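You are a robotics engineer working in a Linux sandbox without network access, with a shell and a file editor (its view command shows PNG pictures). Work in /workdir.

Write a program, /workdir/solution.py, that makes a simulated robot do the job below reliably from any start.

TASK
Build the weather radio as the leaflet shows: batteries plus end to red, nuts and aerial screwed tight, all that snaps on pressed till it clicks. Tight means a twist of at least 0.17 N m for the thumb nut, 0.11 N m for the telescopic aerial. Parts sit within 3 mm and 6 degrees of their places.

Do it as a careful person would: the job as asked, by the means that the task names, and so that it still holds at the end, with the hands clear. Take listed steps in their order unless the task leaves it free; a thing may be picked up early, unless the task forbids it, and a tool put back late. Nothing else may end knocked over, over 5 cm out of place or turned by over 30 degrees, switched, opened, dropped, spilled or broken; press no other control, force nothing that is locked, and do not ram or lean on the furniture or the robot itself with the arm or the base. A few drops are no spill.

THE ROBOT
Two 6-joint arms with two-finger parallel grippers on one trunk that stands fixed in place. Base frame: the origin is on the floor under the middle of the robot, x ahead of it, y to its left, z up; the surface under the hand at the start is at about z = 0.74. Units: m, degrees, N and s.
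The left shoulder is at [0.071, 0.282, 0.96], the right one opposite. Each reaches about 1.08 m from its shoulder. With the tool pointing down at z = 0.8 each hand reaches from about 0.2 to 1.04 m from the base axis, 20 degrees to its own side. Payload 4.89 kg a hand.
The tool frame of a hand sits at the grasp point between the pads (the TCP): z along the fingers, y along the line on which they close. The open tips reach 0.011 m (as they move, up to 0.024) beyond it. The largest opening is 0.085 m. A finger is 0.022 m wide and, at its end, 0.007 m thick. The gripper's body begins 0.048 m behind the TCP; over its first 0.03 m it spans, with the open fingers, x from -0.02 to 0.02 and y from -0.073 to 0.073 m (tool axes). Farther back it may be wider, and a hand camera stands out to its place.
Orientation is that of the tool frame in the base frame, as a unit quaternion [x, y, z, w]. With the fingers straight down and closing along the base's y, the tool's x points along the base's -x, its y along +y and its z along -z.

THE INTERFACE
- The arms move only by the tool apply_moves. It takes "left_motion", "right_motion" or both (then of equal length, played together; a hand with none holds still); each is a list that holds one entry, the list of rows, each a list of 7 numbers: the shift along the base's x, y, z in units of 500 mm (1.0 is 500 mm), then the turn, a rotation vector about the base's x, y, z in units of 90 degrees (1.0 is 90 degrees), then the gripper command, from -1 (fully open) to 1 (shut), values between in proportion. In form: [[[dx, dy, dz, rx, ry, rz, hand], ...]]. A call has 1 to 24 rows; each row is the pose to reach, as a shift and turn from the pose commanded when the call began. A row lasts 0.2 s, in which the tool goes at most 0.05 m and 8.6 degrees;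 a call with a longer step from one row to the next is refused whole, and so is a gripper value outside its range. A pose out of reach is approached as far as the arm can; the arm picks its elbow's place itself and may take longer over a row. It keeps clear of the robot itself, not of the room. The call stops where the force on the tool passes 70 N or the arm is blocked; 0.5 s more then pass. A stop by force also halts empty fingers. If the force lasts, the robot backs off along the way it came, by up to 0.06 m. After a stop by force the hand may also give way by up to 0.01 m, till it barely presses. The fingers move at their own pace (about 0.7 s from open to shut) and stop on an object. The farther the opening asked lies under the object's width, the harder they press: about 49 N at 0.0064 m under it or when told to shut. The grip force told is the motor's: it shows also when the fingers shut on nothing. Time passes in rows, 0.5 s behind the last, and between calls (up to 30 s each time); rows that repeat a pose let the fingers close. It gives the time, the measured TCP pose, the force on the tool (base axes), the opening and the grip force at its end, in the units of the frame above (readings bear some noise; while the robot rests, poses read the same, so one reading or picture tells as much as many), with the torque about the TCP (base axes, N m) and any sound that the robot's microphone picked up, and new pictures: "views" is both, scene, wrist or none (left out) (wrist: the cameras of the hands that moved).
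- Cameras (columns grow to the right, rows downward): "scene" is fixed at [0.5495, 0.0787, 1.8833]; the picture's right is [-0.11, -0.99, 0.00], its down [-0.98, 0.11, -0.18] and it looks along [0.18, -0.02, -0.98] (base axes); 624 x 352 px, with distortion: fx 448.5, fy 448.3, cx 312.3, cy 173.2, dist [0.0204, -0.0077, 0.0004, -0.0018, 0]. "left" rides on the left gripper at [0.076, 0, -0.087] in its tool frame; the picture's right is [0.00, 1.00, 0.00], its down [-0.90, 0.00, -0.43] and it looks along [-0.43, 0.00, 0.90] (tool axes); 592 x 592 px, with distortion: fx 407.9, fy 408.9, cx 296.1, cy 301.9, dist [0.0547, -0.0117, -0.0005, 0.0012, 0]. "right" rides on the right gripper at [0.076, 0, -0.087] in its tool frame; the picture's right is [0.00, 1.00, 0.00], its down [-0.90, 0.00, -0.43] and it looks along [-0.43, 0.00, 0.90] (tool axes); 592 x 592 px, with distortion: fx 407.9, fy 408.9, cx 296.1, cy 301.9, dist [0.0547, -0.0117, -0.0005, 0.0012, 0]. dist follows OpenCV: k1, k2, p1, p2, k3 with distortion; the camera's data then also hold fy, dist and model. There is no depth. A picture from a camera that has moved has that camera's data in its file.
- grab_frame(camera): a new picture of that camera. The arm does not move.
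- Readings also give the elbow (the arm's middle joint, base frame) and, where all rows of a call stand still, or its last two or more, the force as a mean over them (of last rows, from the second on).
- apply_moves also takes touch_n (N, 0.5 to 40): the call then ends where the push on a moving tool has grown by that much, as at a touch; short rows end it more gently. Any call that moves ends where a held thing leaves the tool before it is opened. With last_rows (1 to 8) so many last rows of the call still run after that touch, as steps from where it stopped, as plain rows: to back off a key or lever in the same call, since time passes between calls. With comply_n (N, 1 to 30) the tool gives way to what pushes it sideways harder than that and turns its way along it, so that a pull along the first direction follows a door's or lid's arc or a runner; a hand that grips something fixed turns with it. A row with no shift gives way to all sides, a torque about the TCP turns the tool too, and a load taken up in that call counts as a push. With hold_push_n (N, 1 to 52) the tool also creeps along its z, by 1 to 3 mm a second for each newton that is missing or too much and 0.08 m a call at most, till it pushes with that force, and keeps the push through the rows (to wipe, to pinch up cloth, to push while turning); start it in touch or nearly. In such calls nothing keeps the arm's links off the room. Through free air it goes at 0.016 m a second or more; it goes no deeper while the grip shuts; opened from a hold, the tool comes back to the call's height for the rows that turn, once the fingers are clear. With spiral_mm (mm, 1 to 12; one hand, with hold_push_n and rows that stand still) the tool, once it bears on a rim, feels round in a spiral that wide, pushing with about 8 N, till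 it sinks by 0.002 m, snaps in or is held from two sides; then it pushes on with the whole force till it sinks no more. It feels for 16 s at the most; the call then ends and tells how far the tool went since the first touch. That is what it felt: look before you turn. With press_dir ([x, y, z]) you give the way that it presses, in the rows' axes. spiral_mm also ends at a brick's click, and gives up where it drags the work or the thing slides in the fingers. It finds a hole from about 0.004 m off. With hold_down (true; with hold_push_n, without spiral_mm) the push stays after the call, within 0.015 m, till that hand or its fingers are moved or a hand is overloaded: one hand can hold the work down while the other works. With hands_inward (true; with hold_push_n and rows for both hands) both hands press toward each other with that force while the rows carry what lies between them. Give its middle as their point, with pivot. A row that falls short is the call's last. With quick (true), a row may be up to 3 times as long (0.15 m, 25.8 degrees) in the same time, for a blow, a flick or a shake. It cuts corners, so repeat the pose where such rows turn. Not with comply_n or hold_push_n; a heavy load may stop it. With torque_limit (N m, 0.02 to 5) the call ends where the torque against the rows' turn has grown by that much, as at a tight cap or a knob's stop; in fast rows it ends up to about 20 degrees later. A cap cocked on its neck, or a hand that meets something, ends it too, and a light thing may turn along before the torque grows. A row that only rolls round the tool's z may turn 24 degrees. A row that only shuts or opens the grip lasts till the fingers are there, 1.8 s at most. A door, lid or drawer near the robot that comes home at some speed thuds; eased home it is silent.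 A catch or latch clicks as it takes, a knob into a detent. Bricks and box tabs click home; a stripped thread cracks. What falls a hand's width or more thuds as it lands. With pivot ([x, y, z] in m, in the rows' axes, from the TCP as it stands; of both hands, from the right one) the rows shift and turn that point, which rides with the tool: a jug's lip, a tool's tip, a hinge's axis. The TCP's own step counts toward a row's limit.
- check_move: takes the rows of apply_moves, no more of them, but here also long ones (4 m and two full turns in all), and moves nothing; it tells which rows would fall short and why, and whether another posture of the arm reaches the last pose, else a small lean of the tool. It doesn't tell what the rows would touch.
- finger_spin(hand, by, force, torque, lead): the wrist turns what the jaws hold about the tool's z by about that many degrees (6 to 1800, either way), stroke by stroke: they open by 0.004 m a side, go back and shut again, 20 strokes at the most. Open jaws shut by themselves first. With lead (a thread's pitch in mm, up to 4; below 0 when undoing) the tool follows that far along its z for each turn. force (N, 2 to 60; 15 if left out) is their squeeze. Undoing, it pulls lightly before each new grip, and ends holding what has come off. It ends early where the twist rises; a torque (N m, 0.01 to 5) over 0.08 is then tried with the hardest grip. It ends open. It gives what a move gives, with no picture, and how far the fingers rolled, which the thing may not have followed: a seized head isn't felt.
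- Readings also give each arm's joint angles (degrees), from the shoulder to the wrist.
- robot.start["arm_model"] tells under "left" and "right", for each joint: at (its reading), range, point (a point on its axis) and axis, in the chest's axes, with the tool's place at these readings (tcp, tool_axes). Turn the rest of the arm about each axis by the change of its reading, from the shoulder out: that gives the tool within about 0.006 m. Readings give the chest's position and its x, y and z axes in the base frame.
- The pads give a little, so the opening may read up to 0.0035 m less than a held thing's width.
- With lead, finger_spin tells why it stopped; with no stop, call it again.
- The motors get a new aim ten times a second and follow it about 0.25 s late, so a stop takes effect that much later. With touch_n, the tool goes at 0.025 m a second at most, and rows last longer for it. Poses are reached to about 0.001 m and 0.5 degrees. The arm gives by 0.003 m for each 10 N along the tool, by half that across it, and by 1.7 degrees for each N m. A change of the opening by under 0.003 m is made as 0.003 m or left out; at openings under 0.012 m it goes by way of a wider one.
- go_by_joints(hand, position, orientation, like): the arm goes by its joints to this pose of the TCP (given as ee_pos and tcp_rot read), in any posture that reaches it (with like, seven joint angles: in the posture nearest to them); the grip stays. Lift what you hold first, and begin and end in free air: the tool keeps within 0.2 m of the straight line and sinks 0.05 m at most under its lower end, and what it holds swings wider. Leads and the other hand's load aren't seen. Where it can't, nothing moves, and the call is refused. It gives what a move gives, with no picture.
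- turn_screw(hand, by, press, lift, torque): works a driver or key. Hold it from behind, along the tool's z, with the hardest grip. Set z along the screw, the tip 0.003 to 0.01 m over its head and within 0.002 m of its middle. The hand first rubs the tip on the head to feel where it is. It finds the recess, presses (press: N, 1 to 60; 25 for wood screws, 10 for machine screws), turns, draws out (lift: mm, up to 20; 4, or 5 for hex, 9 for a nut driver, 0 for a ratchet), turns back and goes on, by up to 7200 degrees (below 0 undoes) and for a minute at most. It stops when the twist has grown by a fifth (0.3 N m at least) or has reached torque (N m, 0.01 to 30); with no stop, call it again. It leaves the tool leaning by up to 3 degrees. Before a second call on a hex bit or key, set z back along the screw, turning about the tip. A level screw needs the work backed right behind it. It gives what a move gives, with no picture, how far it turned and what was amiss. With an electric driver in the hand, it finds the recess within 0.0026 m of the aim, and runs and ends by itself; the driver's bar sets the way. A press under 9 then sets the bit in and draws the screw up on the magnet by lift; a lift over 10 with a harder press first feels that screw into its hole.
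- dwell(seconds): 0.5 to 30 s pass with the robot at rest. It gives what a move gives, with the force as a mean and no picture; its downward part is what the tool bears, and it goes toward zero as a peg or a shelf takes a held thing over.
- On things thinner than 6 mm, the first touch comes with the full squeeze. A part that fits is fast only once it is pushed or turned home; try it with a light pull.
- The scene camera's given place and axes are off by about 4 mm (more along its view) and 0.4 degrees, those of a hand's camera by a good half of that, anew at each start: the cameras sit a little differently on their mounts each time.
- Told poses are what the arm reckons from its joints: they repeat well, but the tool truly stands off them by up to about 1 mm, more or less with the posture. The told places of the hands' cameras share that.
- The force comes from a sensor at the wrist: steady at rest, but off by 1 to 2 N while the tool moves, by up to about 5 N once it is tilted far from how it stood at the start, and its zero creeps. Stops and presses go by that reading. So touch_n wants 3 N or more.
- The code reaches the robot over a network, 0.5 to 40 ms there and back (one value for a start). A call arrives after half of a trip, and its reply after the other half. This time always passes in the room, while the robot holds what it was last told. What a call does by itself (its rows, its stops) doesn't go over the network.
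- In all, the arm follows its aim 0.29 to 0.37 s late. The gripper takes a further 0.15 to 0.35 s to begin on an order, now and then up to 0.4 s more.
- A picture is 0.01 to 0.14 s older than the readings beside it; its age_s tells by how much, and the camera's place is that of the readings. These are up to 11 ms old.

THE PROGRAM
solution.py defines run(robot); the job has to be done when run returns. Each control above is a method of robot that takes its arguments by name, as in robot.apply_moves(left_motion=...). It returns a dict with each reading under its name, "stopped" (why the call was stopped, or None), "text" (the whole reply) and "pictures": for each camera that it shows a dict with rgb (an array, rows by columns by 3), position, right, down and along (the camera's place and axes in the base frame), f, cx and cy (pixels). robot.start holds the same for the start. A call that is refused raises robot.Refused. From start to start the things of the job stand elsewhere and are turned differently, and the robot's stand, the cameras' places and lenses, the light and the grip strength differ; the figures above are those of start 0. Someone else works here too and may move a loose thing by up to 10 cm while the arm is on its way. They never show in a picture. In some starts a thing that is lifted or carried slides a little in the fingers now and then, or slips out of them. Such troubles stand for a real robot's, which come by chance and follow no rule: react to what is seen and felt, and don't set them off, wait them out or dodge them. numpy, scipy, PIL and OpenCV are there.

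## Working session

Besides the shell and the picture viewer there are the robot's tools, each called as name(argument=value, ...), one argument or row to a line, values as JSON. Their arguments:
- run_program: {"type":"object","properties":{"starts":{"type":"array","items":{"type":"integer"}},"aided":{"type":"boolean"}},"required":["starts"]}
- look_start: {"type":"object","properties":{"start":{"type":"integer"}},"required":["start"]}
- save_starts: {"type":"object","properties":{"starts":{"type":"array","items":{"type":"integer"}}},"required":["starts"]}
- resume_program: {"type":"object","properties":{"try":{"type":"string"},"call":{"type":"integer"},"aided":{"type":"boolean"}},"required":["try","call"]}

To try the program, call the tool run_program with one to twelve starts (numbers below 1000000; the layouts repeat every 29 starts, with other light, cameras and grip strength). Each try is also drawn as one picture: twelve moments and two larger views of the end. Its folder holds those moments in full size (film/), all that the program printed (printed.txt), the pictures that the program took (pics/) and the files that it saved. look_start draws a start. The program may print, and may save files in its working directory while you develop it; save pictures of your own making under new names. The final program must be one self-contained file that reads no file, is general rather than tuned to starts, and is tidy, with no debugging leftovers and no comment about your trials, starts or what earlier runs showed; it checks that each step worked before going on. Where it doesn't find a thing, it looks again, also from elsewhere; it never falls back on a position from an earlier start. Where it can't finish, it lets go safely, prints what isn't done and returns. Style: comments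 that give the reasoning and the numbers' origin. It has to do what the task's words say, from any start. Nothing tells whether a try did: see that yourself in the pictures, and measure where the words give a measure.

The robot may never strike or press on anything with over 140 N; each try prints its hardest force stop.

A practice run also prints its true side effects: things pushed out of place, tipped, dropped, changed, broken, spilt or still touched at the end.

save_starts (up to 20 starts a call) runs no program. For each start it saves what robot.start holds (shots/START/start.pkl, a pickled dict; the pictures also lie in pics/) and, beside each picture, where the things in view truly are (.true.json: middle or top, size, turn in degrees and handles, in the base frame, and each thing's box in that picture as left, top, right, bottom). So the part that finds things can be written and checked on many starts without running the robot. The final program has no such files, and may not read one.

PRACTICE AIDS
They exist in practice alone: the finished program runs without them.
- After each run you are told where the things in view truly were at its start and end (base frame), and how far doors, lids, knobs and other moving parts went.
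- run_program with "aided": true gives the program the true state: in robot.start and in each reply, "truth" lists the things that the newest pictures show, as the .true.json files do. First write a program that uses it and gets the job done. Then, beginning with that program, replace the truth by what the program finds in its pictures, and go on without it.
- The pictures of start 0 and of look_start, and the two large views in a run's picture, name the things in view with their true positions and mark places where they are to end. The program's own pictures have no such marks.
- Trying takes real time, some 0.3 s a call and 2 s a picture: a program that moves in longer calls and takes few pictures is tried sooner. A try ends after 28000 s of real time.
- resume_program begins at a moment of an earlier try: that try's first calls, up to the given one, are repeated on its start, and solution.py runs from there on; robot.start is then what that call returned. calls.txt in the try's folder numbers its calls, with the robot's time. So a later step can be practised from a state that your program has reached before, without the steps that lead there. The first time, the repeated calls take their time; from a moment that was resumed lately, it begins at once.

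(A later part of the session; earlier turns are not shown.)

```bash
cd /workdir; cat src/d_parts.py src/e_arm.py src/f_kinds.py
```

```text
# ---------------------------------------------------------------------------------------------
# The kit, as measured on close-up pictures. The chassis' x points to its battery bay.
# ---------------------------------------------------------------------------------------------

NUT_STUDS, AERIAL_STUD, LAMP = [(-122, -11), (45, -13)], (-122, 62), (45, -58)
SHAFTS, DYNAMO_AT, CELL_ROWS = [(-95, -46), (-52, -46), (-2, -46)], (20, 36), (-43.2, 0, 43.2)

CHASSIS = Shape(
    box(0, 0, 0, 2, 200, 100, 'black'), box(0, 0, 2, 6, 279, 159, 'orange'), box(64, 0, 6, 41.3, 4, 154, 'orange'),
    *[box(0, s * 78.5, 2, 41.3, 280, 3, 'orange') for s in (-1, 1)],
    *[box(s * 138.5, 0, 2, 41.3, 3, 160, 'orange') for s in (-1, 1)],
    disc(-90, 25, 6, 20, 20, 'black', 16), disc(*LAMP, 6, 42, 9, 'black', 5),
    *[disc(*at, 6, 42, 7, 'black') for at in NUT_STUDS + [AERIAL_STUD]],
    *[disc(*at, 42, 57, 3, 'steel') for at in NUT_STUDS + [AERIAL_STUD]],
    *[disc(x, -46, 6, 18, 8, 'black') for x in (-74, -28)], *[disc(x, -46, 18, 27, 2, 'steel') for x in (-74, -28)],
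    *[box(x, -46, 6, 18, 6, 36, 'black') for x in (-106, 10)],
    *[box(20, 36 + s * 22.75, 6, 12, 49, 3.5, 'black') for s in (-1, 1)],
    *[box(20 + s * 22.75, 36, 6, 12, 3.5, 49, 'black') for s in (-1, 1)],
    *[box(-34.3, y, 6, 21.5, 17, 6, 'black') for y in (8, 60)],
    *[box(-34.3 + s * 7.1, y, 21.5, 30, 2.5, 6, 'black') for y in (8, 60) for s in (-1, 1)],
    *[box(-34.3, y, 6, 29, 9.5, 2.5, 'black') for y in (-1.5, 69.7)],
    *[solid for y in CELL_ROWS for solid in (
        box(102, y, 6, 13.7, 40, 32, 'black'), box(130, y, 6, 34.4, 4, 17.5, 'red'),
        box(73.7, y, 6, 34.4, 4, 17.5, 'black'),
        *[box(102 + a * 17, y + b * 15, 13.7, 25.5, 5.5, 2.5, 'black') for a in (-1, 1) for b in (-1, 1)])],
    spacing=2)
PANEL = Shape(
    box(-38.5, 0, 0, 4, 203, 160, 'cream'), box(-38, 22, 17.5, 28, 11.7, 76.5, 'black'),
    *[box(-38, y, 4, 17.5, 10.3, 9.5, 'black') for y in (-11.5, 55.5)],
    disc(*LAMP, 4, 9.5, 11.5, 'black', 8.5), disc(*LAMP, 4, 4.1, 8.5, 'hole'),
    *[disc(*at, 4, 4.1, 3.4, 'hole') for at in NUT_STUDS], disc(*AERIAL_STUD, 4, 4.1, 4.3, 'hole'),
    *[disc(*at, 4, 4.1, 5.1, 'hole') for at in SHAFTS + [DYNAMO_AT]],
    disc(-90, 25, 4, 4.1, 26, 'hole'), spacing=2)
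BOARD = Shape(
    box(0, 0, 0, 4, 128, 42, 'green'), box(46, 0, 4, 21, 28, 28, 'steel'), box(-25, -14.5, 4, 6, 18, 7, 'black'),
    *[box(x, 0, 4, 21, 18, 18, 'steel') for x in (-47, -4)], *[disc(x, 0, 21, 41, 2.8, 'brass') for x in (-47, -4, 46)],
    *[disc(x, y, 4, 13.7, 3.3, colour)
      for x, y, colour in ((-30, 14, 'blue'), (-20, 14, 'blue'), (25, 14, 'copper'), (16, -14, 'black'))])
SPEAKER = Shape(disc(0, 0, 0, 15, 15, 'black'), disc(0, 0, 15, 22, 19, 'steel'), disc(0, 0, 22, 32.6, 27, 'steel'),
                disc(0, 0, 32.6, 32.8, 24.3, 'black'))
DYNAMO = Shape(box(0, 0, 0, 19.5, 39.8, 39.8, 'blue'), disc(0, 0, 19.5, 30.5, 17, 'steel'), disc(0, 0, 30.5, 53, 2.8, 'steel'))
ROD = Shape(disc(0, 0, -32.8, 32.8, 5, 'black'), disc(0, 0, -15.3, 15.3, 7.7, 'copper'))
BATTERY = Shape(disc(0, 0, -25, 11.6, 12.8, 'purple'), disc(0, 0, 11.6, 22.2, 12.8, 'white'), disc(0, 0, 22.2, 25, 2.8, 'steel'))
LID = Shape(box(0, 0, 5, 9, 75, 160, 'orange'), box(0, 0, 9, 24, 10, 50, 'orange'),
            *[box(s * 33, 0, 0, 5, 3, 150, 'orange') for s in (-1, 1)])
NUT = Shape(disc(0, 0, 0, 9, 11.5, 'brass'), disc(0, 0, 9, 15.7, 12.4, 'brass'))
SMALL_KNOB = Shape(disc(0, 0, 0, 9, 10.4, 'black'), disc(0, 0, 9, 16.8, 10.9, 'black'))
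TUNING_KNOB = Shape(disc(0, 0, 0, 9, 16.1, 'teal'), disc(0, 0, 9, 16.8, 16.9, 'teal'))
CRANK = Shape(disc(0, 0, 0, 15.7, 10.9, 'black'), disc(0, 0, 15.7, 17, 9.6, 'black'),
              box(17.7, 0, 0, 5.5, 29.5, 11.5, 'black'), disc(27.5, 0, 5.5, 26.4, 5.8, 'yellow'))
BULB = Shape(disc(0, 0, 0, 12, 4.6, 'steel'), disc(0, 0, 12, 29.3, 6.8, 'glass'), disc(0, 0, 29.3, 32.7, 4.2, 'glass'), spacing=1)
CAP = Shape(disc(0, 0, 0, 22.5, 14.8, 'red'), disc(0, 0, 22.5, 26, 11, 'red'))
AERIAL = Shape(disc(0, 0, 0, 30, 8.8, 'black'), disc(0, 0, 30, 112, 3.5, 'top'), disc(0, 0, 112, 126.5, 2.6, 'top'),
               disc(0, 0, 126.5, 133.5, 4.3, 'steel'))

STAND = Shape(box(0, 0, 0, 8, 150, 50, 'wood'), disc(19, 0, 8, 20, 9, 'wood', 5.5), disc(19, 0, 8, 8.1, 5.5, 'hole'),
              *[box(x, 0, 8, 24, 6, 20, 'wood') for x in (-65, -13)], spacing=2)
TRAY = Shape(box(0, 0, 0, 4, 152, 75, 'grey'),
             *[box(s * x, 0, 4, 8, 3, 40, 'grey') for x in (10, 41.5, 61.5) for s in (-1, 1)], spacing=2)

# ---------------------------------------------------------------------------------------------
# The arms
# ---------------------------------------------------------------------------------------------

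# Link lengths and offsets, read off robot.start["arm_model"].
UPPER_ARM, FOREARM, WRIST_ASIDE, WRIST_AHEAD, WRIST_TO_TCP = 0.425, 0.392, 0.134, 0.1, 0.242
FULL_OPENING = 0.085
FINGERS_DOWN = spin(Y, 180)
HOVER, LOOK = 0.045, 0.08                     # a part waits so high over its seat; a hand looks from so far back


def tool_turn(heading=0.0, lean=0.0, roll=0.0):
    """Fingers down, swung by lean towards the heading, and rolled about their own axis (degrees)."""
    return spin(Z, heading) @ spin(Y, -lean) @ FINGERS_DOWN @ spin(Z, roll)


def tip_reach(opening):
    """How far the tips lie beyond the TCP: they swing on 57 mm links, from 11 mm open to 24 mm shut."""
    return np.sqrt(0.0572 ** 2 - (opening / 2 - 0.0049) ** 2) - 0.0325


@functools.lru_cache(maxsize=256)
def hand_spheres(opening):
    """The hand as rows (x, y, z, radius) in the tool frame, from its pictures by the other hand."""
    y, tip = opening / 2 / MM, tip_reach(opening) / MM
    finger = [(x, y + 3.5, tip - up, 3.5) for x in (-7.5, -2.5, 2.5, 7.5) for up in np.arange(3.5, 38, 5)]
    finger += [(x, y + 7, tip - up, 6) for x in (-2.5, 2.5) for up in (11, 17, 23, 29, 35)]
    finger += [(x, y + out, tip - up, 10) for x in (-6, 6) for out, up in ((9, 47), (24, 52))]
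    finger += [(x, (y + 24) * (1 - s) + (52 + y / 3) * s, (tip - 52) * (1 - s) - (70 + y / 3) * s, 13)
               for x in (-8, 8) for s in (0.33, 0.66, 1)]
    body = [(0, side, -70, 22) for side in (-22, 0, 22)] + [(0, 0, -up, 43) for up in (125, 165, 205)]
    body += [(80, 0, -103, 26), (52, 0, -118, 12), (-42, 0, -97, 22), (-42, 0, -114, 22)]    # camera, plug
    return np.array(finger + [(x, -y, z, r) for x, y, z, r in finger] + body) * MM


def finger_shape(opening):
    """What of its own hand a camera sees, in the tool frame."""
    y, tip = opening / 2 / MM, tip_reach(opening) / MM
    return Shape(box(0, 0, -100, -49, 32, 80, 'black'), *[solid for s in (-1, 1) for solid in (
        box(0, s * (y + 3.5), tip - 38, tip, 22, 7, 'black'),
        box(0, s * (y + 7), tip - 40, tip - 5, 15, 12, 'black'),
        box(0, s * (y + 16), tip - 58, tip - 37, 30, 34, 'black'),
        box(0, s * (y / 2 + 34), -90, tip - 50, 40, 56, 'black'))], spacing=200)


class Mishap(Exception):
    """A step didn't go as planned; look again and try anew."""


class Arm:
    def __init__(self, robot, side, sounds):
        self.robot, self.side, self.sounds, self.out = robot, side, sounds, 1 if side == 'left' else -1
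        self.base = np.add(robot.start['chest position'], robot.start['arm_model'][side]['point'][0])
        self.mount_error = np.eye(4)
        self.top_colour = None
        self.asked = FULL_OPENING
        self.load = self.hold = self.in_hand = None             # what it holds, how it took that, its pose in the tool frame
        self.first_sight = None                                 # how the load looked before it could slide
        self.home = pose((0.45, 0.45 * self.out, 1.05)) @ FINGERS_DOWN         # in front of the top, out of the way
        self.read(robot.start)

    def call(self, control, **arguments):
        try:
            reply = getattr(self.robot, control)(**arguments)
        except self.robot.Refused as refusal:
            raise Mishap(f'the robot refused a move ({refusal})') from None
        self.read(reply)
        return reply

    def read(self, reply):
        side = self.side
        self.T = pose(reply[side + '_ee_pos'], Rotation.from_quat(reply[side + '_tcp_rot']).as_matrix())
        self.force, self.opening = np.array(reply[side + '_force']), reply[side + '_grip_width']
        self.stopped, self.pictures = reply['stopped'] or '', reply.get('pictures')
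        self.sounds += [word for line in reply['text'].splitlines() if line.startswith('heard')
                        for word in re.findall('snap|pop', line)]
        if self.load and ('left the tool' in self.stopped or self.opening < self.hold.grip.width / 2):
            load, self.load = self.load, None
            load.lost = load.fallen = True
            raise Mishap(f'the {load.kind.name} slipped out of the fingers')
        if self.load:
            self.load.T = self.T @ self.in_hand

    def solve(self, T):
        """Joint angles (rad) for tool poses with the elbow up, and the reach to spare (< 0: can't)."""
        x, y, z = T[..., :3, 0], T[..., :3, 1], T[..., :3, 2]
        wrist = T[..., :3, 3] - WRIST_TO_TCP * z - self.base
        heading = np.arctan2(wrist[..., 1], wrist[..., 0]) + self.out * np.arcsin(
            np.minimum(WRIST_ASIDE / np.hypot(wrist[..., 0], wrist[..., 1]), 1))
        ahead = np.stack([np.cos(heading), np.sin(heading), 0 * heading], -1)
        hinge = np.cross(Z, ahead)
        link = unit(np.cross(z, hinge))
        u, v = ((wrist - WRIST_AHEAD * link) * ahead).sum(-1), (wrist - WRIST_AHEAD * link)[..., 2]
        elbow = np.arccos(np.clip((u * u + v * v - UPPER_ARM ** 2 - FOREARM ** 2) / (2 * UPPER_ARM * FOREARM), -1, 1))
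        shoulder = np.arctan2(u, v) - np.arctan2(FOREARM * np.sin(elbow), UPPER_ARM + FOREARM * np.cos(elbow))
        pitch = np.arctan2(link[..., 2], (link * ahead).sum(-1))
        aside = np.arcsin(np.clip((z * hinge).sum(-1), -1, 1))
        roll = np.arctan2(-(y * link).sum(-1), -(x * link).sum(-1))
        # The roll joint ends at 175 degrees, and the wrist is singular when the tool points along the hinges.
        allowed = (np.abs(roll) < np.radians(170)) & (np.abs(aside) < np.radians(65)) & (np.abs(pitch) < 1.6)
        spare = np.where(allowed, UPPER_ARM + FOREARM - np.hypot(u, v), -1.0)
        return np.stack([heading, shoulder, elbow, pitch, aside, roll], -1), spare

    def reaches(self, T, spare=0.003):
        return self.solve(T)[1] > spare

    def posture(self, joints):
        """The tool's pose at these joint angles, and the forearm and wrist as spheres."""
        heading, shoulder, elbow, pitch, aside, roll = joints
        ahead = np.array([np.cos(heading), np.sin(heading), 0])
        hinge = np.array([-ahead[1], ahead[0], 0])
        along = np.sin(shoulder + elbow) * ahead + np.cos(shoulder + elbow) * Z
        end = self.base + UPPER_ARM * (np.sin(shoulder) * ahead + np.cos(shoulder) * Z) + FOREARM * along
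        bend = end - self.out * WRIST_ASIDE * hinge
        link, down = np.cos(pitch) * ahead + np.sin(pitch) * Z, np.sin(pitch) * ahead - np.cos(pitch) * Z
        z = np.sin(aside) * hinge + np.cos(aside) * down
        across = np.cos(aside) * hinge - np.sin(aside) * down
        x, y = -np.cos(roll) * link - np.sin(roll) * across, np.cos(roll) * across - np.sin(roll) * link
        wrist = bend + WRIST_AHEAD * link
        centres = [end - s * along for s in (0, 0.08, 0.16, 0.24)] + [(end + bend) / 2, bend, bend - 0.03 * link, wrist]
        return pose(wrist + WRIST_TO_TCP * z, np.c_[x, y, z]), np.c_[centres, np.full(len(centres), 0.062)]

    def spheres(self, T, opening):
        hand = hand_spheres(opening)
        return np.r_[np.c_[carry(T, hand[:, :3]), hand[:, 3]], self.posture(self.solve(T)[0])[1]]

    def sweep(self, A, B):
        """Tool poses on the straight way in joint space from A to B, within the limits of a row."""
        a, b = self.solve(A)[0], self.solve(B)[0]
        rows = max(1, int(np.abs(b - a).max() / 0.3))
        while True:
            way = [self.posture(a + (b - a) * s)[0] for s in np.linspace(0, 1, rows + 1)]
            over = max(max(np.linalg.norm(Q[:3, 3] - P[:3, 3]) / 0.045, np.linalg.norm(turn_between(P, Q)) / 8)
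                       for P, Q in zip(way, way[1:]))
            if over <= 1:
                return way[1:-1] + [B]
            rows = int(rows * over) + 1

    @staticmethod
    def line(A, B, step=0.04):
        """Tool poses on the straight line from A to B."""
        shift, turn = B[:3, 3] - A[:3, 3], turn_between(A, B)
        rows = int(max(np.linalg.norm(shift) / step, np.linalg.norm(turn) / 8)) + 1
        return [twisted(A, np.r_[shift, np.radians(turn)] * k / rows, A[:3, 3]) for k in range(1, rows + 1)]

    def follow(self, way, **options):
        """Runs through the poses, 24 rows a call; True unless it was stopped."""
        grip = float(np.clip(1 - 2 * self.asked / FULL_OPENING, -1, 1))
        for first in range(0, len(way), 24):
            rows = [[*map(float, (T[:3, 3] - self.T[:3, 3]) / 0.5), *map(float, turn_between(self.T, T) / 90), grip]
                    for T in way[first:first + 24]]
            self.call('apply_moves', **{self.side + '_motion': [rows]}, **options)
            if self.stopped:
                return False
        return True

    def move(self, T, step=0.04, **options):
        return self.follow(self.line(self.T, T, step), **options)

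    def set_fingers(self, opening):
        self.asked = min(opening, FULL_OPENING)
        self.follow([self.T])

    def push(self, force, **options):
        """Bears straight down with a force for a good second."""
        self.follow([self.T] * 6, hold_push_n=force, press_dir=[0, 0, -1], **options)

    def ease(self, rest):
        """Takes back a push that has been added to the force at rest; the arm gives some 2200 N/m."""
        for _ in range(4):
            if self.force[2] - rest[2] < 2:
                break
            self.move(raised(self.T, (self.force[2] - rest[2]) / 2200))

    def let_go(self, opening):
        self.load = None
        self.set_fingers(opening)
        self.move(backed(self.T, LOOK), 0.016)

    def feel(self, T):
        """Goes slowly towards a pose till something is touched; True if it was."""
        return not self.move(T, 0.003, touch_n=4)

    def twirl(self, degrees, torque):
        """Screws what is between the fingers onto its stud, of 1 mm pitch. Returns how far the fingers rolled."""
        reply = self.call('finger_spin', hand=self.side, by=degrees, force=15, torque=torque, lead=1.0)
        self.asked = self.opening
        return abs(reply['fingers rolled'])


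# ---------------------------------------------------------------------------------------------
# Kinds of things, and the ways to hold them
# ---------------------------------------------------------------------------------------------

UPRIGHT, LYING, FLIPPED = np.eye(4), spin(Y, 90), spin(X, 180)
ON_EDGE = {side: spin(Y, 10) @ spin(X, 90 * side) for side in (1, -1)}       # the crank's hub is thicker than its handle
ON_RIM = spin(Y, 62)                          # the loudspeaker, on the edges of its magnet and its rim
ROUND, BOTH_WAYS, ACROSS = 24, (0, 180), (90, -90)
LEANS = (0, 15, -15, 30, -30, 45)             # above 0 the camera is on top; underneath it soon meets the top

# The tool's pose in the thing's frame, and how much worse the grip is than the best one for that thing.
Grip = collections.namedtuple('Grip', 'tool width cost', defaults=[0])


def grips(at, width, below, headings=(0,), leans=LEANS, rest=UPRIGHT, cost=0):
    """Grips on a resting thing that close across each heading, on a point and a width in mm. The pads reach
    below that point by so much. They are 22 mm wide, so the more they lean, the more it is their corner that holds."""
    found = []
    for heading, lean in itertools.product(headings, leans):
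        a = np.radians(lean)
        tip = mm(11 * np.sign(lean) * (np.cos(a) - 1 + abs(lean) / 45), 0, 11 * abs(np.sin(a)) - below)
        tool = pose(carry(rest, np.multiply(at, MM))) @ spin(Z, heading) @ tip @ tool_turn(0, lean, 180)
        found.append(Grip(inverse(rest) @ backed(tool, tip_reach(width * MM)), width * MM, cost))
    return found


def tipping(z, width, leans=(52, -38)):
    """Grips that serve a part both on end and on its side, with the middle of the fingertips on its axis at a height
    (mm). The hand leans by 52 degrees with its camera on top, and so by 38 with the camera underneath."""
    return [Grip(backed(mm(0, 0, z) @ tool_turn(0, lean, 180), tip_reach(width * MM)), width * MM) for lean in leans]


class Kind:
    """fold: how many turns about its own z leave it alike. rests: how it can lie on the top, the usual way first."""

    def __init__(self, name, shape, grips=(), fold=1, rests=(UPRIGHT,), reversible=False, count=1):
        self.name, self.shape, self.grips, self.count = name, shape, grips, count
        self.symmetries = np.array([spin(Z, 360 * k / fold) @ flip for k in range(fold)
                                    for flip in (UPRIGHT, FLIPPED)[:1 + reversible]])
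        self.rests = [pose(-carry(R, shape.middle) * (1, 1, 0) - carry(R, shape.corners)[..., 2].min() * Z) @ R
                      for R in rests]

    def headings(self, rest, step):
        """The turns about the vertical in which a rest looks different."""
        fold = ((rest @ self.symmetries @ inverse(rest))[:, 2, 2] > 0.999).sum()
        return np.arange(0, 360 / fold - 1e-6, max(step, 15 * (fold > 4)))


def squat(name, shape, z, width, below, count=1):
    """A short round part with a blind hole underneath. It stands upright at first, but can fall any way up.
    A leaning finger's corner reaches 8.7 mm lower than the middle of its tip."""
    height = shape.high[2] / MM
    ways = grips((0, 0, z), width, below) + tipping(10, width) + tipping(height - 10, width, (142, -128))
    for across, headings, rest in ((width, BOTH_WAYS, LYING), (height, ACROSS, LYING), (width, (0,), FLIPPED)):
        ways += grips((0, 0, height / 2), across, 5, headings, (0, 15), rest, 0.3)
    return Kind(name, shape, ways, ROUND, [UPRIGHT, LYING, FLIPPED], count=count)


WALL_GRIPS = [grip for s in (-1, 1) for at, headings in (
    *[((x, s * 78.5, 36), BOTH_WAYS) for x in (-50, -10, 30)], *[((s * 138.5, y, 36), ACROSS) for y in (-22, 22)])
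    for grip in grips(at, 3, 10, headings, (0, 15))]
HANDLE_GRIPS = grips((-38, 22, 64.5), 12, 9, ACROSS)         # on the chassis, once the panel is on

# Large and striking things come first: what they explain can't be taken for a smaller thing.
KINDS = {kind.name: kind for kind in (
    Kind('chassis', CHASSIS, WALL_GRIPS),
    # Held the first way round, the panel lets the camera see past its edge.
    Kind('panel', PANEL, grips((-38, 3, 22.5), 12, 9, (90,)) + grips((-38, 3, 22.5), 12, 9, (-90,), cost=0.8)),
    Kind('lid', LID, grips((0, 0, 17), 10, 5.7, (90,)) + grips((0, 0, 17), 50, 5.7, cost=0.2)
         + [grip for y in (55, -55) for grip in grips((0, y, 7), 75, 5, (90,), cost=1)], 2),
    Kind('stand', STAND),
    Kind('tray', TRAY, fold=2),
    Kind('tuner board', BOARD, grips((-4, 0, 13), 18, 6.5, BOTH_WAYS + ACROSS) + grips((46, 0, 13), 28, 6.5, BOTH_WAYS)),
    Kind('loudspeaker', SPEAKER, grips((0, 0, 27), 53.6, 9.3), ROUND, [UPRIGHT, ON_RIM]),
    Kind('dynamo', DYNAMO, grips((0, 0, 16), 40, 6.5) + tipping(10, 40) + grips((0, 0, 12), 40, 3, BOTH_WAYS, (0, 15), LYING),
         4, [UPRIGHT, LYING]),
    Kind('ferrite rod', ROD, grips((0, 0, 0), 15.5, 5, rest=LYING) + grips((0, 0, 0), 66, 5, (90,), rest=LYING, cost=0.4),
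         ROUND, [LYING], reversible=True),
    Kind('battery', BATTERY, grips((0, 0, 0), 25, 6.2, BOTH_WAYS, rest=LYING)
         + grips((0, 0, 0), 50, 9, ACROSS, rest=LYING, cost=0.4), ROUND, [LYING, UPRIGHT], count=3),
    squat('tuning knob', TUNING_KNOB, 9, 33.6, 6),
    squat('cap', CAP, 17, 29.5, 6),
    Kind('crank', CRANK, grips((0, 0, 9.5), 22, 6, BOTH_WAYS, (0, 15, -15)) + [
        grip for side, rest in ON_EDGE.items()
        for grip in grips((11.2, 1.9 * side, 17), 43.5, 9, ACROSS, rest=rest) + grips((0, 0, 8.2), 16.5, 7, BOTH_WAYS, rest=rest)],
        rests=[*ON_EDGE.values(), UPRIGHT]),
    squat('thumb nut', NUT, 8.5, 24.8, 5.2, count=2),
    squat('small knob', SMALL_KNOB, 9, 22, 6, count=2),
    Kind('aerial', AERIAL, grips((0, 0, 95), 8, 11, leans=(0, 15, 30)) + tipping(15, 17.6)
         + grips((0, 0, 20), 17.6, 5, BOTH_WAYS, (0, 15), LYING), ROUND, [UPRIGHT, LYING]),
    # Taken near its tip and leaning towards its base, the lying bulb can be turned upright in the same grip.
    Kind('bulb', BULB, grips((0, 0, 29.5), 13.6, 6, leans=(-23, -45), rest=LYING)
         + grips((0, 0, 20), 13.6, 5, BOTH_WAYS, rest=LYING) + grips((0, 0, 16.7), 33.5, 5.5, ACROSS, rest=LYING, cost=0.6),
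         ROUND, [LYING]))}


class Thing:
    def __init__(self, kind, T):
        self.kind, self.shape, self.T = kind, kind.shape, T
        self.seat = None                      # its pose in the chassis, once it is there
        self.proud = 0.0                      # how far it has still to be pressed or screwed down
        self.lost = False                     # it isn't where it was last seen
        self.fallen = False                   # it has fallen once, so it may lie anywhere and any way up
        self.stuck = False                    # it lies on its seat, but has to be lifted and put on anew

    @property
    def middle(self):
        return carry(self.T, self.shape.middle)


class Step:
    """A part's way into the chassis. seat: its pose there in the end. It is let go so much above that (mm); if it stops
    higher still by more than slack, it bears on a rim. push: the force to seat it in the grip (N). top: the height on it
    to press on for a click. twist: how tight to screw it (N m). steepest: how far the hand may lean."""

    def __init__(self, name, seat, above=0.0, slack=1.5, push=6, top=None, twist=None, steepest=20):
        self.kind, self.seat, self.above, self.slack, self.push = KINDS[name], seat, above * MM, slack * MM, push
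        self.top, self.twist, self.steepest = top, twist, steepest

    def holds(self, T):
        """Whether a part at this pose in the chassis is in the seat; a round one's own turn is known to 7.5 degrees."""
        shift = carry(T, self.kind.shape.middle) - carry(self.seat, self.kind.shape.middle)
        turn = min(np.linalg.norm(turn_between(self.seat @ alike, T)) for alike in self.kind.symmetries)
        return np.linalg.norm(shift[:2]) < 0.003 and -0.004 < shift[2] < self.above + self.slack + 0.0015 and turn < 9


# The leaflet's order. The batteries' own z is their plus end; it goes to the red contacts at the chassis' +x.
STEPS = [
    Step('dynamo', mm(*DYNAMO_AT, 6)),
    Step('loudspeaker', mm(-90, 25, 6)),
    Step('tuner board', mm(-48, -46, 18)),
    Step('ferrite rod', mm(-34.3, 34, 26.5) @ spin(Z, 90) @ LYING),
    *[Step('battery', mm(102.4, y, 26.7) @ LYING, slack=9, push=17, top=12.8) for y in CELL_ROWS],
    Step('panel', mm(0, 0, 42), slack=2),
    Step('lid', mm(101.5, 0, 37), 1, push=20, top=24, steepest=35),
    *[Step('thumb nut', mm(*at, 46), 5.8, twist=0.17) for at in NUT_STUDS],
    Step('tuning knob', mm(*SHAFTS[2], 48), 1, top=17),
    *[Step('small knob', mm(*at, 48), 1, top=17) for at in SHAFTS[:2]],
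    Step('crank', mm(*DYNAMO_AT, 48), 1, top=17),
    Step('bulb', mm(*LAMP, 30), 9, push=0, top=33.5, steepest=70),
    Step('cap', mm(*LAMP, 45), 1, top=26),
    Step('aerial', mm(*AERIAL_STUD, 46), 3.3, twist=0.11, steepest=55)]
```

```bash
cd /workdir; cat src/g_find.py src/h_bench.py src/i_plan.py
```

```text
# ---------------------------------------------------------------------------------------------
# Finding things
# ---------------------------------------------------------------------------------------------

class Grid:
    """Square cells on a level plane; a row holds one y."""

    def __init__(self, low, high, cell):
        self.origin, self.cell = np.array(low[:2], float), cell
        self.size = tuple(int(n) + 1 for n in (np.array(high[:2]) - self.origin) / cell)

    def points(self, z):
        rows, columns = np.indices(self.size[::-1])
        return np.dstack([self.origin[0] + self.cell * columns, self.origin[1] + self.cell * rows, 0 * rows + z])

    def index(self, points):
        at = np.clip(np.round((points[..., :2] - self.origin) / self.cell).astype(int), 0, np.subtract(self.size, 1))
        return at[..., 1], at[..., 0]


def stencils(shape, rest, cell):
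    """A resting shape seen from straight above: (colour, height, mask) for each colour that shows low down,
    and the mask of a band around it."""
    gap = 0.003 + 0.08 * shape.radius                     # large things have wide shadows
    half = int((shape.radius + gap + 0.008) / cell)
    grid = Grid([-half * cell] * 2, [(half + 0.5) * cell] * 2, cell)
    eye = 30 * Z
    depth, solid = shape.cast(carry(inverse(rest), eye), unit(grid.points(0).reshape(-1, 3) - eye) @ rest[:3, :3])
    tint = np.where(depth < np.inf, shape.tint[solid], -1).reshape(grid.size)
    height = carry(rest, shape.centre)[solid, 2].reshape(grid.size)
    masks = [(t, np.median(height[tint == t]), tint == t) for t in np.unique(tint) if t > TINT['top']]
    outside = cv2.distanceTransform(np.uint8(tint < 0), cv2.DIST_L2, 3) * cell
    return ([m for m in masks if m[2].sum() > 0.035 * (tint >= 0).sum() and m[1] < 0.06],
            (outside > gap) & (outside < gap + 0.007))


def guesses(views, explained, kind, rest, low, high, level, allowed):
    """Allowed poses between two corners where a resting thing would account for the colours that are not yet
    explained, with nothing strange around it: (merit, pose) each."""
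    grid = Grid(low, high, max(0.002, kind.shape.radius / 30))
    masks, band = stencils(kind.shape, rest, grid.cell)
    layers = []
    for tint, z, mask in masks:
        seen = sum(view.flattened(1, grid, level + z) for view in views)
        like = sum(view.flattened(view.likeness(tint) * (1 - 0.8 * known), grid, level + z)
                   for view, known in zip(views, explained))
        layers.append(((like + 0.03) / (seen + 0.2), np.float32(mask) / mask.sum(), 1 / len(masks)))
    # The thing's own flanks hide part of the band, so each cell of it counts as the best view shows it.
    z = level + min(0.02, carry(rest, kind.shape.middle)[2])
    clear = np.max([view.flattened(known, grid, z) for view, known in zip(views, explained)], 0)
    clear[sum(view.flattened(1, grid, z) for view in views) < 0.5] = 0.6
    layers.append((clear, np.float32(band) / band.sum(), 0.5))
    found, points, middle = [], grid.points(level), (len(band) - 1) / 2
    headings = kind.headings(rest, np.clip(0.5 / kind.shape.radius, 5, 15))
    for half in np.array_split(headings, 1 + (headings[-1] > 180)):         # ends can look much alike
        merits = np.ones((len(half), *clear.shape), np.float32)
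        for merit, heading in zip(merits, half):
            M = cv2.getRotationMatrix2D((middle, middle), -float(heading), 1)
            for like, mask, power in layers:
                merit *= np.maximum(cv2.filter2D(like, -1, cv2.warpAffine(mask, M, mask.shape)), 1e-4) ** power
        best = merits.max(0) * allowed(points)
        for _ in range(3):
            row, column = map(int, np.unravel_index(best.argmax(), best.shape))
            heading = half[merits[:, row, column].argmax()]
            found.append((best[row, column] ** (2 / 3), pose(points[row, column]) @ spin(Z, heading) @ rest))
            cv2.circle(best, (column, row), int(max(0.015, 0.4 * kind.shape.radius) / grid.cell), 0, -1)
    return found


FLAT = np.array([0.01, 0.01, 1e-4, 1e-4, 1e-4, 0.2])          # leeway of a thing that rests on something level
ASKEW = np.array([0.008, 0.008, 0.006, 0.2, 0.2, 0.2])        # and of one that may lie on an edge or a rib


def best_fit(fits):
    """Of some (pose, share of the edges found), the best."""
    return max(fits, key=lambda found: np.nan_to_num(found[1]))


def settle(views, bench, kind, T):
    """Fits a thing that isn't on the bench yet as it rests on what is under its middle, or askew if that is uneven.
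    More freedom always fits a little better, and must make up for that."""
    shape, reaches = kind.shape, (int(7 + 90 * kind.shape.radius), 8, 5, 3)
    T = raised(T, bench.levels(carry(T, shape.middle[None]))[0] - carry(T, shape.wire)[:, 2].min())
    near = neighbours(bench.bodies(), shape, T)
    fits = [fit(views, shape, T, FLAT, near, reaches, 200)]
    if bench.uneven(Thing(kind, fits[0][0])):
        T, share = fit(views, shape, raised(T, 0.003), ASKEW, near, reaches, 200)
        fits.append((T, 0.92 * share))
    return best_fit(fits)


def find(views, bench, kind, low, high, rests, levels, fallen=False):
    """The likeliest thing of a kind besides those known, and its merit (0 to 1). What has fallen may lie anywhere."""
    allowed = bench.allowed(*bench.things * fallen)
    explained = [view.explained(bench.bodies()) for view in views]
    found = [guess for rest in rests for level in levels
             for guess in guesses(views, explained, kind, rest, low, high, level, allowed)
             if abs(bench.levels(carry(guess[1], kind.shape.middle[None]))[0] - level) < 0.018]
    best = (0.0, None)
    for merit, T in sorted(found, key=lambda guess: -guess[0])[:8 * len(rests)]:
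        if merit > best[0]:
            T, share = settle(views, bench, kind, T)
            if merit * share > best[0] and not bench.taken(carry(T, kind.shape.middle)):
                best = (merit * share, Thing(kind, T))
    return best


def neighbours(bodies, shape, T, within=0.04):
    """The bodies close enough to a shape to hide part of it or to show behind it."""
    middle = carry(T, shape.middle)[None]
    return [(other, at) for other, at in bodies if other.distance(carry(inverse(at), middle))[0] < shape.radius + within]


def top_bounds(views):
    """The corners of the part of the work top that holds the kit: its front and left edge as seen, and behind and
    to the right as far as the views go. The floor can look like the top, but the top's edge lies between them."""
    grid = Grid((0.4, -0.7), (1.2, 0.75), 0.004)
    labels = ndimage.label(np.any([ndimage.binary_erosion(view.flattened(view.plain, grid, TABLE) > 0.9) for view in views], 0))[0]
    top = labels == 1 + np.bincount(labels.ravel())[1:].argmax()
    front = np.percentile(top.argmax(1)[top.sum(1) > 20], 15) - 2
    left = len(top) + 1 - np.percentile(top[::-1].argmax(0)[top.sum(0) > 20], 15)
    return grid.origin + (front * grid.cell, 0), np.array([1.2, grid.origin[1] + left * grid.cell])


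# ---------------------------------------------------------------------------------------------
# The work top: what is where, and how much room there is
# ---------------------------------------------------------------------------------------------

AMPLE = 0.03                                  # room beyond this isn't worked out
SURE = 0.25                                   # things score 0.3 to 0.85, look-alikes mostly under 0.2


class Bench:
    def __init__(self):
        self.things = []
        self.jinxed = []                      # holds that have led to trouble
        self.grid = Grid((0.4, -0.8), (1.35, 0.7), 0.007)
        self.low = self.high = self.on_top = None
        self.carved = False
        self.foreign = np.zeros(self.grid.size[::-1], bool)
        self.heights = self.grid.cell * np.arange(56)
        # Till the top has been seen, all of it counts as high as the tallest thing of the kit, the aerial on its stand.
        self.clutter = np.maximum(self.heights - 0.145, 0)[:, None, None] + self.foreign

    def measure(self, views):
        self.low, self.high = top_bounds(views)
        points = self.grid.points(TABLE)[..., :2]
        self.on_top = ((points > self.low + 0.012) & (points < (9, self.high[1] - 0.012))).all(2)

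    def one(self, name):
        return next((thing for thing in self.things if thing.kind.name == name), None)

    def bodies(self, *but):
        return [(thing.shape, thing.T) for thing in self.things if thing not in but]

    def radio(self):
        """The chassis and all that is in it."""
        return [thing for thing in self.things if thing.seat is not None]

    def place_radio(self, T):
        for thing in self.radio():
            thing.T = raised(T @ thing.seat, thing.proud)

    def allowed(self, *but):
        """Tells for points whether a thing can lie there on the top: not in a foreign patch, nor under a large part."""
        large = [(t.shape, t.T) for t in self.things if t.kind.name in ('chassis', 'panel', 'lid') and t not in but]
        free = ~self.foreign & ~self.footprint(large)
        return lambda points: free[self.grid.index(points)]

    def carve(self, views):
        """Marks all else that stands on the top: whatever rises from cells that show neither the bare top nor
        a known thing, as high as no view passes over it. Patches wider than any part, such as the leaflet
        with its drawings of the parts, are foreign and never searched."""
        known = [view.bare | (cv2.dilate(np.uint8(view.painted(self.bodies()) != TINT['top']),
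                                         np.ones((25, 25), np.uint8))[::2, ::2] > 0) for view in views]
        layers = [self.on_top]
        for z in self.heights:
            solid = layers[-1] & (sum(view.flattened(k, self.grid, TABLE + z) for view, k in zip(views, known)) < 0.5)
            solid &= z < 0.28                                                 # the leaflet's board is the highest thing
            layers.append(ndimage.binary_opening(solid, np.ones((3, 3))))     # rims of shadows are thinner
        self.carved = True
        self.foreign = ndimage.binary_dilation(ndimage.binary_opening(layers[1], np.ones((11, 11))), np.ones((7, 7)))
        self.clutter = ndimage.distance_transform_edt(~np.array(layers[1:])) * self.grid.cell

    def strays(self):
        """The places of small patches of clutter amid the kit, which may be parts that weren't recognised."""
        labels, count = ndimage.label((self.clutter[0] == 0) & ~self.foreign)
        places = [self.grid.points(TABLE)[labels == 1 + i].mean(0) for i in range(count)]
        return [at for at in places if at[0] < 1.1 and abs(at[1]) < 0.5]

    def add(self, thing):
        """Takes in a thing that may have counted as clutter so far."""
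        self.things.append(thing)
        if self.carved:
            own = ndimage.binary_dilation(self.footprint([(thing.shape, thing.T)]), iterations=3) & ~self.foreign
            if (self.clutter[0][own] == 0).any():
                self.clutter = ndimage.distance_transform_edt((self.clutter > 0) | own) * self.grid.cell

    def taken(self, point):
        return any(shape.distance(carry(inverse(T), point[None]))[0] < 0 for shape, T in self.bodies())

    def levels(self, points, *but):
        """How high it is under points, as seen from far above."""
        eye = points.mean(0) + 30 * Z
        return np.maximum(eye[2] - cast(self.bodies(*but), eye, unit(points - eye))[0], TABLE)

    def uneven(self, thing):
        return np.ptp(self.levels(carry(thing.T, thing.shape.wire), thing)) > 0.002

    def room(self, spheres, *but):
        """How far each sphere (x, y, z, radius) is from everything on the top."""
        centres, radius = spheres[..., :3].reshape(-1, 3), spheres[..., 3].ravel()
        layer = np.clip(np.round((centres[:, 2] - TABLE) / self.grid.cell).astype(int), 0, len(self.clutter) - 1)
        room = np.minimum(self.clutter[(layer, *self.grid.index(centres))] - radius, AMPLE)
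        for shape, T in self.bodies(*but):
            near = np.flatnonzero(np.linalg.norm(centres - carry(T, shape.middle), axis=1) - radius < shape.radius + AMPLE)
            if len(near):
                room[near] = np.minimum(room[near], shape.distance(carry(inverse(T), centres[near])) - radius[near])
        return room.reshape(spheres.shape[:-1])

    def footprint(self, bodies):
        cells = np.zeros(self.foreign.shape, np.uint8)
        for shape, T in bodies:
            rows, columns = self.grid.index(carry(T, shape.corners).reshape(-1, 3))
            cv2.fillConvexPoly(cells, cv2.convexHull(np.int32(np.c_[columns, rows])), 1)
        return cells > 0

    def floor_room(self, bodies):
        """For each cell, how far it is from the bodies, the clutter and the top's edges."""
        return np.minimum(ndimage.distance_transform_edt(self.on_top & ~self.footprint(bodies)) * self.grid.cell,
                          self.clutter[0])

    def spots(self, thing, towards, keep_free=()):
        """Free poses in which a thing can be put down, in every rest and heading, on the way to a point."""
        room = np.float32(self.floor_room(self.bodies(thing) + list(keep_free)))
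        points, found = self.grid.points(TABLE), []
        detour = sum(np.linalg.norm(points - end, axis=2) for end in (thing.middle, towards))
        detour += 3 * np.maximum(points[..., 0] - 0.78, 0)                   # leaning grips need reach to spare
        n = int(thing.shape.radius / self.grid.cell) + 1
        row, column = np.array(room.shape) // 2
        for rest in thing.kind.rests:
            for heading in thing.kind.headings(rest, 30):
                turned = spin(Z, heading) @ rest
                cells = self.footprint([(thing.shape, pose(points[row, column]) @ turned)])
                around = cv2.erode(room, np.uint8(cells[row - n:row + n + 1, column - n:column + n + 1]))
                merit = np.where(around > 0.016, np.minimum(around, 0.05) - 0.06 * detour, -9.0)
                for _ in range(4):
                    best = np.unravel_index(merit.argmax(), merit.shape)
                    if merit[best] > -9:
                        found.append(pose(points[best]) @ turned)
                    merit[np.linalg.norm(points - points[best], axis=2) < 0.12] = -9
        return found


# ---------------------------------------------------------------------------------------------
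# Planning grips and ways
# ---------------------------------------------------------------------------------------------

GAPS = (0.022, 0.014, 0.008)                  # how much wider than a thing the fingers open, if there is room
LIFT, STEEPEST = 0.03, 70                     # a part is first lifted straight up so far; a hand leans so far at most
HANDLING = 1.5                                # the cost of one more pick, in the units of strain()

Hold = collections.namedtuple('Hold', 'cost arm grip tool opening')


def strain(arm, tools, lift, steepest):
    """How awkward tool poses are (inf: the hand can't come to them, or can't lift from them). Fingers straight down
    cost nothing, a lean of 40 degrees costs 1, and so do pads that stand 12 degrees out of level."""
    joints, spare = arm.solve(tools)
    for other in (raised(tools, lift), backed(tools, LOOK)):
        spare = np.minimum(spare, arm.solve(other)[1])
    lean, tilt = np.degrees(np.arccos(np.clip(-tools[..., 2, 2], -1, 1))), np.degrees(np.arcsin(tools[..., 2, 1].clip(-1, 1)))
    cost = (lean / 40) ** 2 + (tilt / 12) ** 2 + (joints[..., 5] / 5) ** 4 + 0.3 * np.exp(-np.abs(spare) / 0.008)
    cost += 5 * np.minimum(tools[..., 1, 3] * arm.out, 0) ** 2               # the other arm's side is its own
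    return np.where((spare > 0.003) & (lean < steepest) & (np.abs(tilt) < 20), cost, np.inf)


def tightness(bench, arm, thing, T, tool, width, gaps=GAPS):
    """How tight it is for a hand that comes along its fingers and shuts them on a thing at a pose, as a cost
    (inf: there is no room), and how far the fingers are best opened."""
    best = (np.inf, None)
    shut = arm.spheres(tool, width)
    if (shut[:, 2] - shut[:, 3]).min() > TABLE + 0.5 * MM and bench.room(shut, thing).min() > 0.5 * MM:
        for gap in gaps:
            opening, cost = min(width + gap, FULL_OPENING), 10 * (gaps[0] - gap)
            if cost < best[0]:
                coming = np.repeat(arm.spheres(tool, opening)[None], 5, 0)
                coming[..., :3] -= np.outer(np.linspace(0, 1, 5) ** 1.5 * LOOK, tool[:3, 2])[:, None]
                room = bench.room(coming, thing).min()
                own = (thing.shape.distance(carry(inverse(T), coming[0, :, :3])) - coming[0, :, 3]).min()
                if min(room, own) > 0.5 * MM:
                    best = min(best, (cost + 0.6 * max(0, 1 - room / 0.008), opening))
    return best


def best_hold(bench, arm, thing, T, grip, lift=LIFT, steepest=STEEPEST, symmetries=None, gaps=GAPS):
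    """The best of the alike ways for an arm to have a grip on a thing at a pose; it costs inf if there is none."""
    tools = T @ (thing.kind.symmetries if symmetries is None else symmetries) @ grip.tool
    costs = strain(arm, tools, lift, steepest) + grip.cost
    for hold in bench.jinxed:                 # what has failed once is likely to fail again
        costs += (hold.arm is arm) * (np.abs((tools - hold.tool) * (1, 1, 1, 30)).max((1, 2)) < 0.2)
    best = Hold(np.inf, arm, grip, None, None)
    for i in np.argsort(costs):
        if costs[i] < best.cost:
            cost, opening = tightness(bench, arm, thing, T, tools[i], grip.width, gaps)
            if costs[i] + cost < best.cost:
                best = Hold(costs[i] + cost, arm, grip, tools[i], opening)
    return best


def plan(bench, arms, thing, goals, spots=(), lift=LIFT, steepest=STEEPEST):
    """The cheapest way to bring a thing to one of the goals, if need be by way of spots where it changes hands
    or grips: a list of (hold to take it, pose to bring it to, hold there), or None. It is a shortest path
    between poses and grips; only the links on the best path so far are checked for room."""
    poses = [thing.T, *goals, *spots]
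    limits = np.array([(LIFT, STEEPEST)] + [(lift, steepest)] * len(goals) + [(LIFT, STEEPEST)] * len(spots))
    ways = list(itertools.product(arms, thing.kind.grips))
    alike = np.array(poses)[:, None] @ thing.kind.symmetries
    costs = np.array([strain(arm, alike @ grip.tool, LIFT, limits[:, 1:]).min(1) + grip.cost for arm, grip in ways]).T
    holds, n = {}, len(poses)
    while goals:
        graph = np.full((n + len(ways),) * 2, np.inf)
        graph[:n, n:] = costs + HANDLING / 2
        total, before = csgraph.dijkstra(csgraph.csgraph_from_dense(graph, null_value=np.inf), directed=False,
                                         indices=0, return_predecessors=True)
        path = [1 + int(total[1:1 + len(goals)].argmin())]
        if total[path[0]] == np.inf:
            return None
        while path[0]:
            path.insert(0, before[path[0]])
        links = [(min(pair), max(pair) - n) for pair in zip(path, path[1:])]
        unchecked = [link for link in links if link not in holds]
        if not unchecked:
            return [(holds[take], poses[put[0]], holds[put]) for take, put in zip(links[::2], links[1::2])]
        for p, w in unchecked:
            holds[p, w] = best_hold(bench, ways[w][0], thing, poses[p], ways[w][1], *limits[p])
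            costs[p, w] = holds[p, w].cost
    return None


def plan_seating(bench, arms, thing, step):
    """Looks for spots only if no single grip does it at a low cost."""
    seat = raised(bench.one('chassis').T @ step.seat, step.above)
    legs = plan(bench, arms, thing, [seat], (), HOVER, step.steepest)
    if legs and legs[0][0].cost + legs[0][2].cost < HANDLING:
        return legs
    return plan(bench, arms, thing, [seat], bench.spots(thing, seat[:3, 3]), HOVER, step.steepest)


def route(bench, arm, goal):
    """Ways that lead the hand and its load to a pose, each to be ended before the next: the lowest arch
    that keeps 15 mm from everything (4 at a pinch), or near its ends as much as these allow. None if there is none."""
    def spheres(T):
        load = carry(T @ arm.in_hand, arm.load.shape.block) if arm.load else np.zeros((0, 3))
        return np.r_[arm.spheres(T, max(arm.opening, arm.asked)), np.c_[load, np.zeros(len(load))]]

    def over(T, level):
        """The pose lifted till its lowest point is on a level, and drawn in as far as the arm's reach asks."""
        lowest = (spheres(T)[:, 2] - spheres(T)[:, 3]).min()
        T, inward = raised(T, max(0, level - lowest)), pose(0.005 * unit((arm.base - T[:3, 3]) * (1, 1, 0)))
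        for _ in range(40):
            if arm.reaches(T):
                break
            T = inward @ T
        return T

    # A thing may have been moved since it was last seen, so longer ways keep above all loose parts.
    far = np.linalg.norm(goal[:2, 3] - arm.T[:2, 3]) > 0.05
    levels = TABLE + np.array([0, 0.06, 0.08, 0.1, 0.13, 0.16, 0.2, 0.25, 0.3])[int(far):]
    for margin, level in itertools.product((0.015, 0.004), levels):
        stops = [arm.T, over(arm.T, level), over(goal, level), goal]
        if not all(arm.reaches(T, 0) for T in stops[1:]):
            continue
        ways = [arm.sweep(A, B) for A, B in zip(stops, stops[1:]) if not np.allclose(A, B, atol=1e-5)]
        rows = np.array([spheres(T) for T in [arm.T] + sum(ways, [])])
        rows = np.concatenate([np.linspace(a, b, 4, endpoint=False) for a, b in zip(rows, rows[1:])] + [rows[-1:]])
        room = np.minimum(bench.room(rows, arm.load), rows[..., 2] - rows[..., 3] - TABLE)
        needed = np.min([room[end] + 0.15 * np.linalg.norm((rows - rows[end])[..., :2], axis=2) for end in (0, -1)], 0)
        if (room >= np.minimum(margin, 0.6 * needed - MM)).all():
            return ways
    return None


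def within_reach(arms, chassis, steps, spare):
    """Whether the seats of steps can be worked on from straight above, for each of some poses of the chassis."""
    tcp = np.array([step.seat[:3, 3] + (step.kind.grips[0].tool[2, 3] * step.seat[2, 2] + step.above + LOOK) * Z for step in steps])
    tools = np.tile(FINGERS_DOWN, (len(chassis), len(tcp), 1, 1))
    tools[..., :3, 3] = np.array([carry(T, tcp) for T in chassis])
    return np.any([arm.reaches(tools, spare) for arm in arms], 0).all(1)


def plan_chassis(bench, arms, steps):
    """The nearest place within reach to slide the chassis to: its poses on the way, and the parts in that way."""
    chassis = bench.one('chassis')
    twists = np.array([(-x, y, 0, 0, 0, np.radians(turn)) for x in np.arange(0, 0.25, 0.01)
                       for y in np.arange(-0.2, 0.21, 0.02) for turn in (0, -12, 12, -24, 24, -45, 45)])
    effort = np.linalg.norm(twists * (1, 1, 0, 0, 0, 0.2), axis=1)
    places = [twisted(chassis.T, twist, chassis.middle) for twist in twists]
    good = within_reach(arms, places, steps, 0.007)
    effort += 0.06 * ~within_reach(arms, places, steps, 0.013)               # pushes can shift it by some millimetres
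    loose = [thing for thing in bench.things if thing.kind.grips and thing.seat is None and thing.kind.name != 'aerial']
    free = bench.on_top & (bench.clutter[0] > 0.012) & ~ndimage.binary_dilation(
        bench.footprint(bench.bodies(*bench.radio(), *loose)), iterations=2)
    # The fingers need 2 cm between a part and the chassis' wall.
    margins = [ndimage.distance_transform_edt(~bench.footprint([(t.shape, t.T)])) * bench.grid.cell < 0.02 for t in loose]
    under = bench.footprint([(chassis.shape, chassis.T)])
    best = (np.inf, None, None)
    for i in np.argsort(effort):
        if good[i] and effort[i] < best[0]:
            way = [twisted(chassis.T, twists[i] * s, chassis.middle) for s in np.linspace(0, 1, 5)]
            swept = bench.footprint([(chassis.shape, T) for T in way]) & ~under
            blocking = [thing for thing, margin in zip(loose, margins) if (margin & swept).any()]
            cost = effort[i] + sum(0.05 + 25 * thing.shape.radius ** 2 for thing in blocking)
            if cost < best[0] and free[swept].all():
                best = (cost, way, blocking)
    return best[1:]
```

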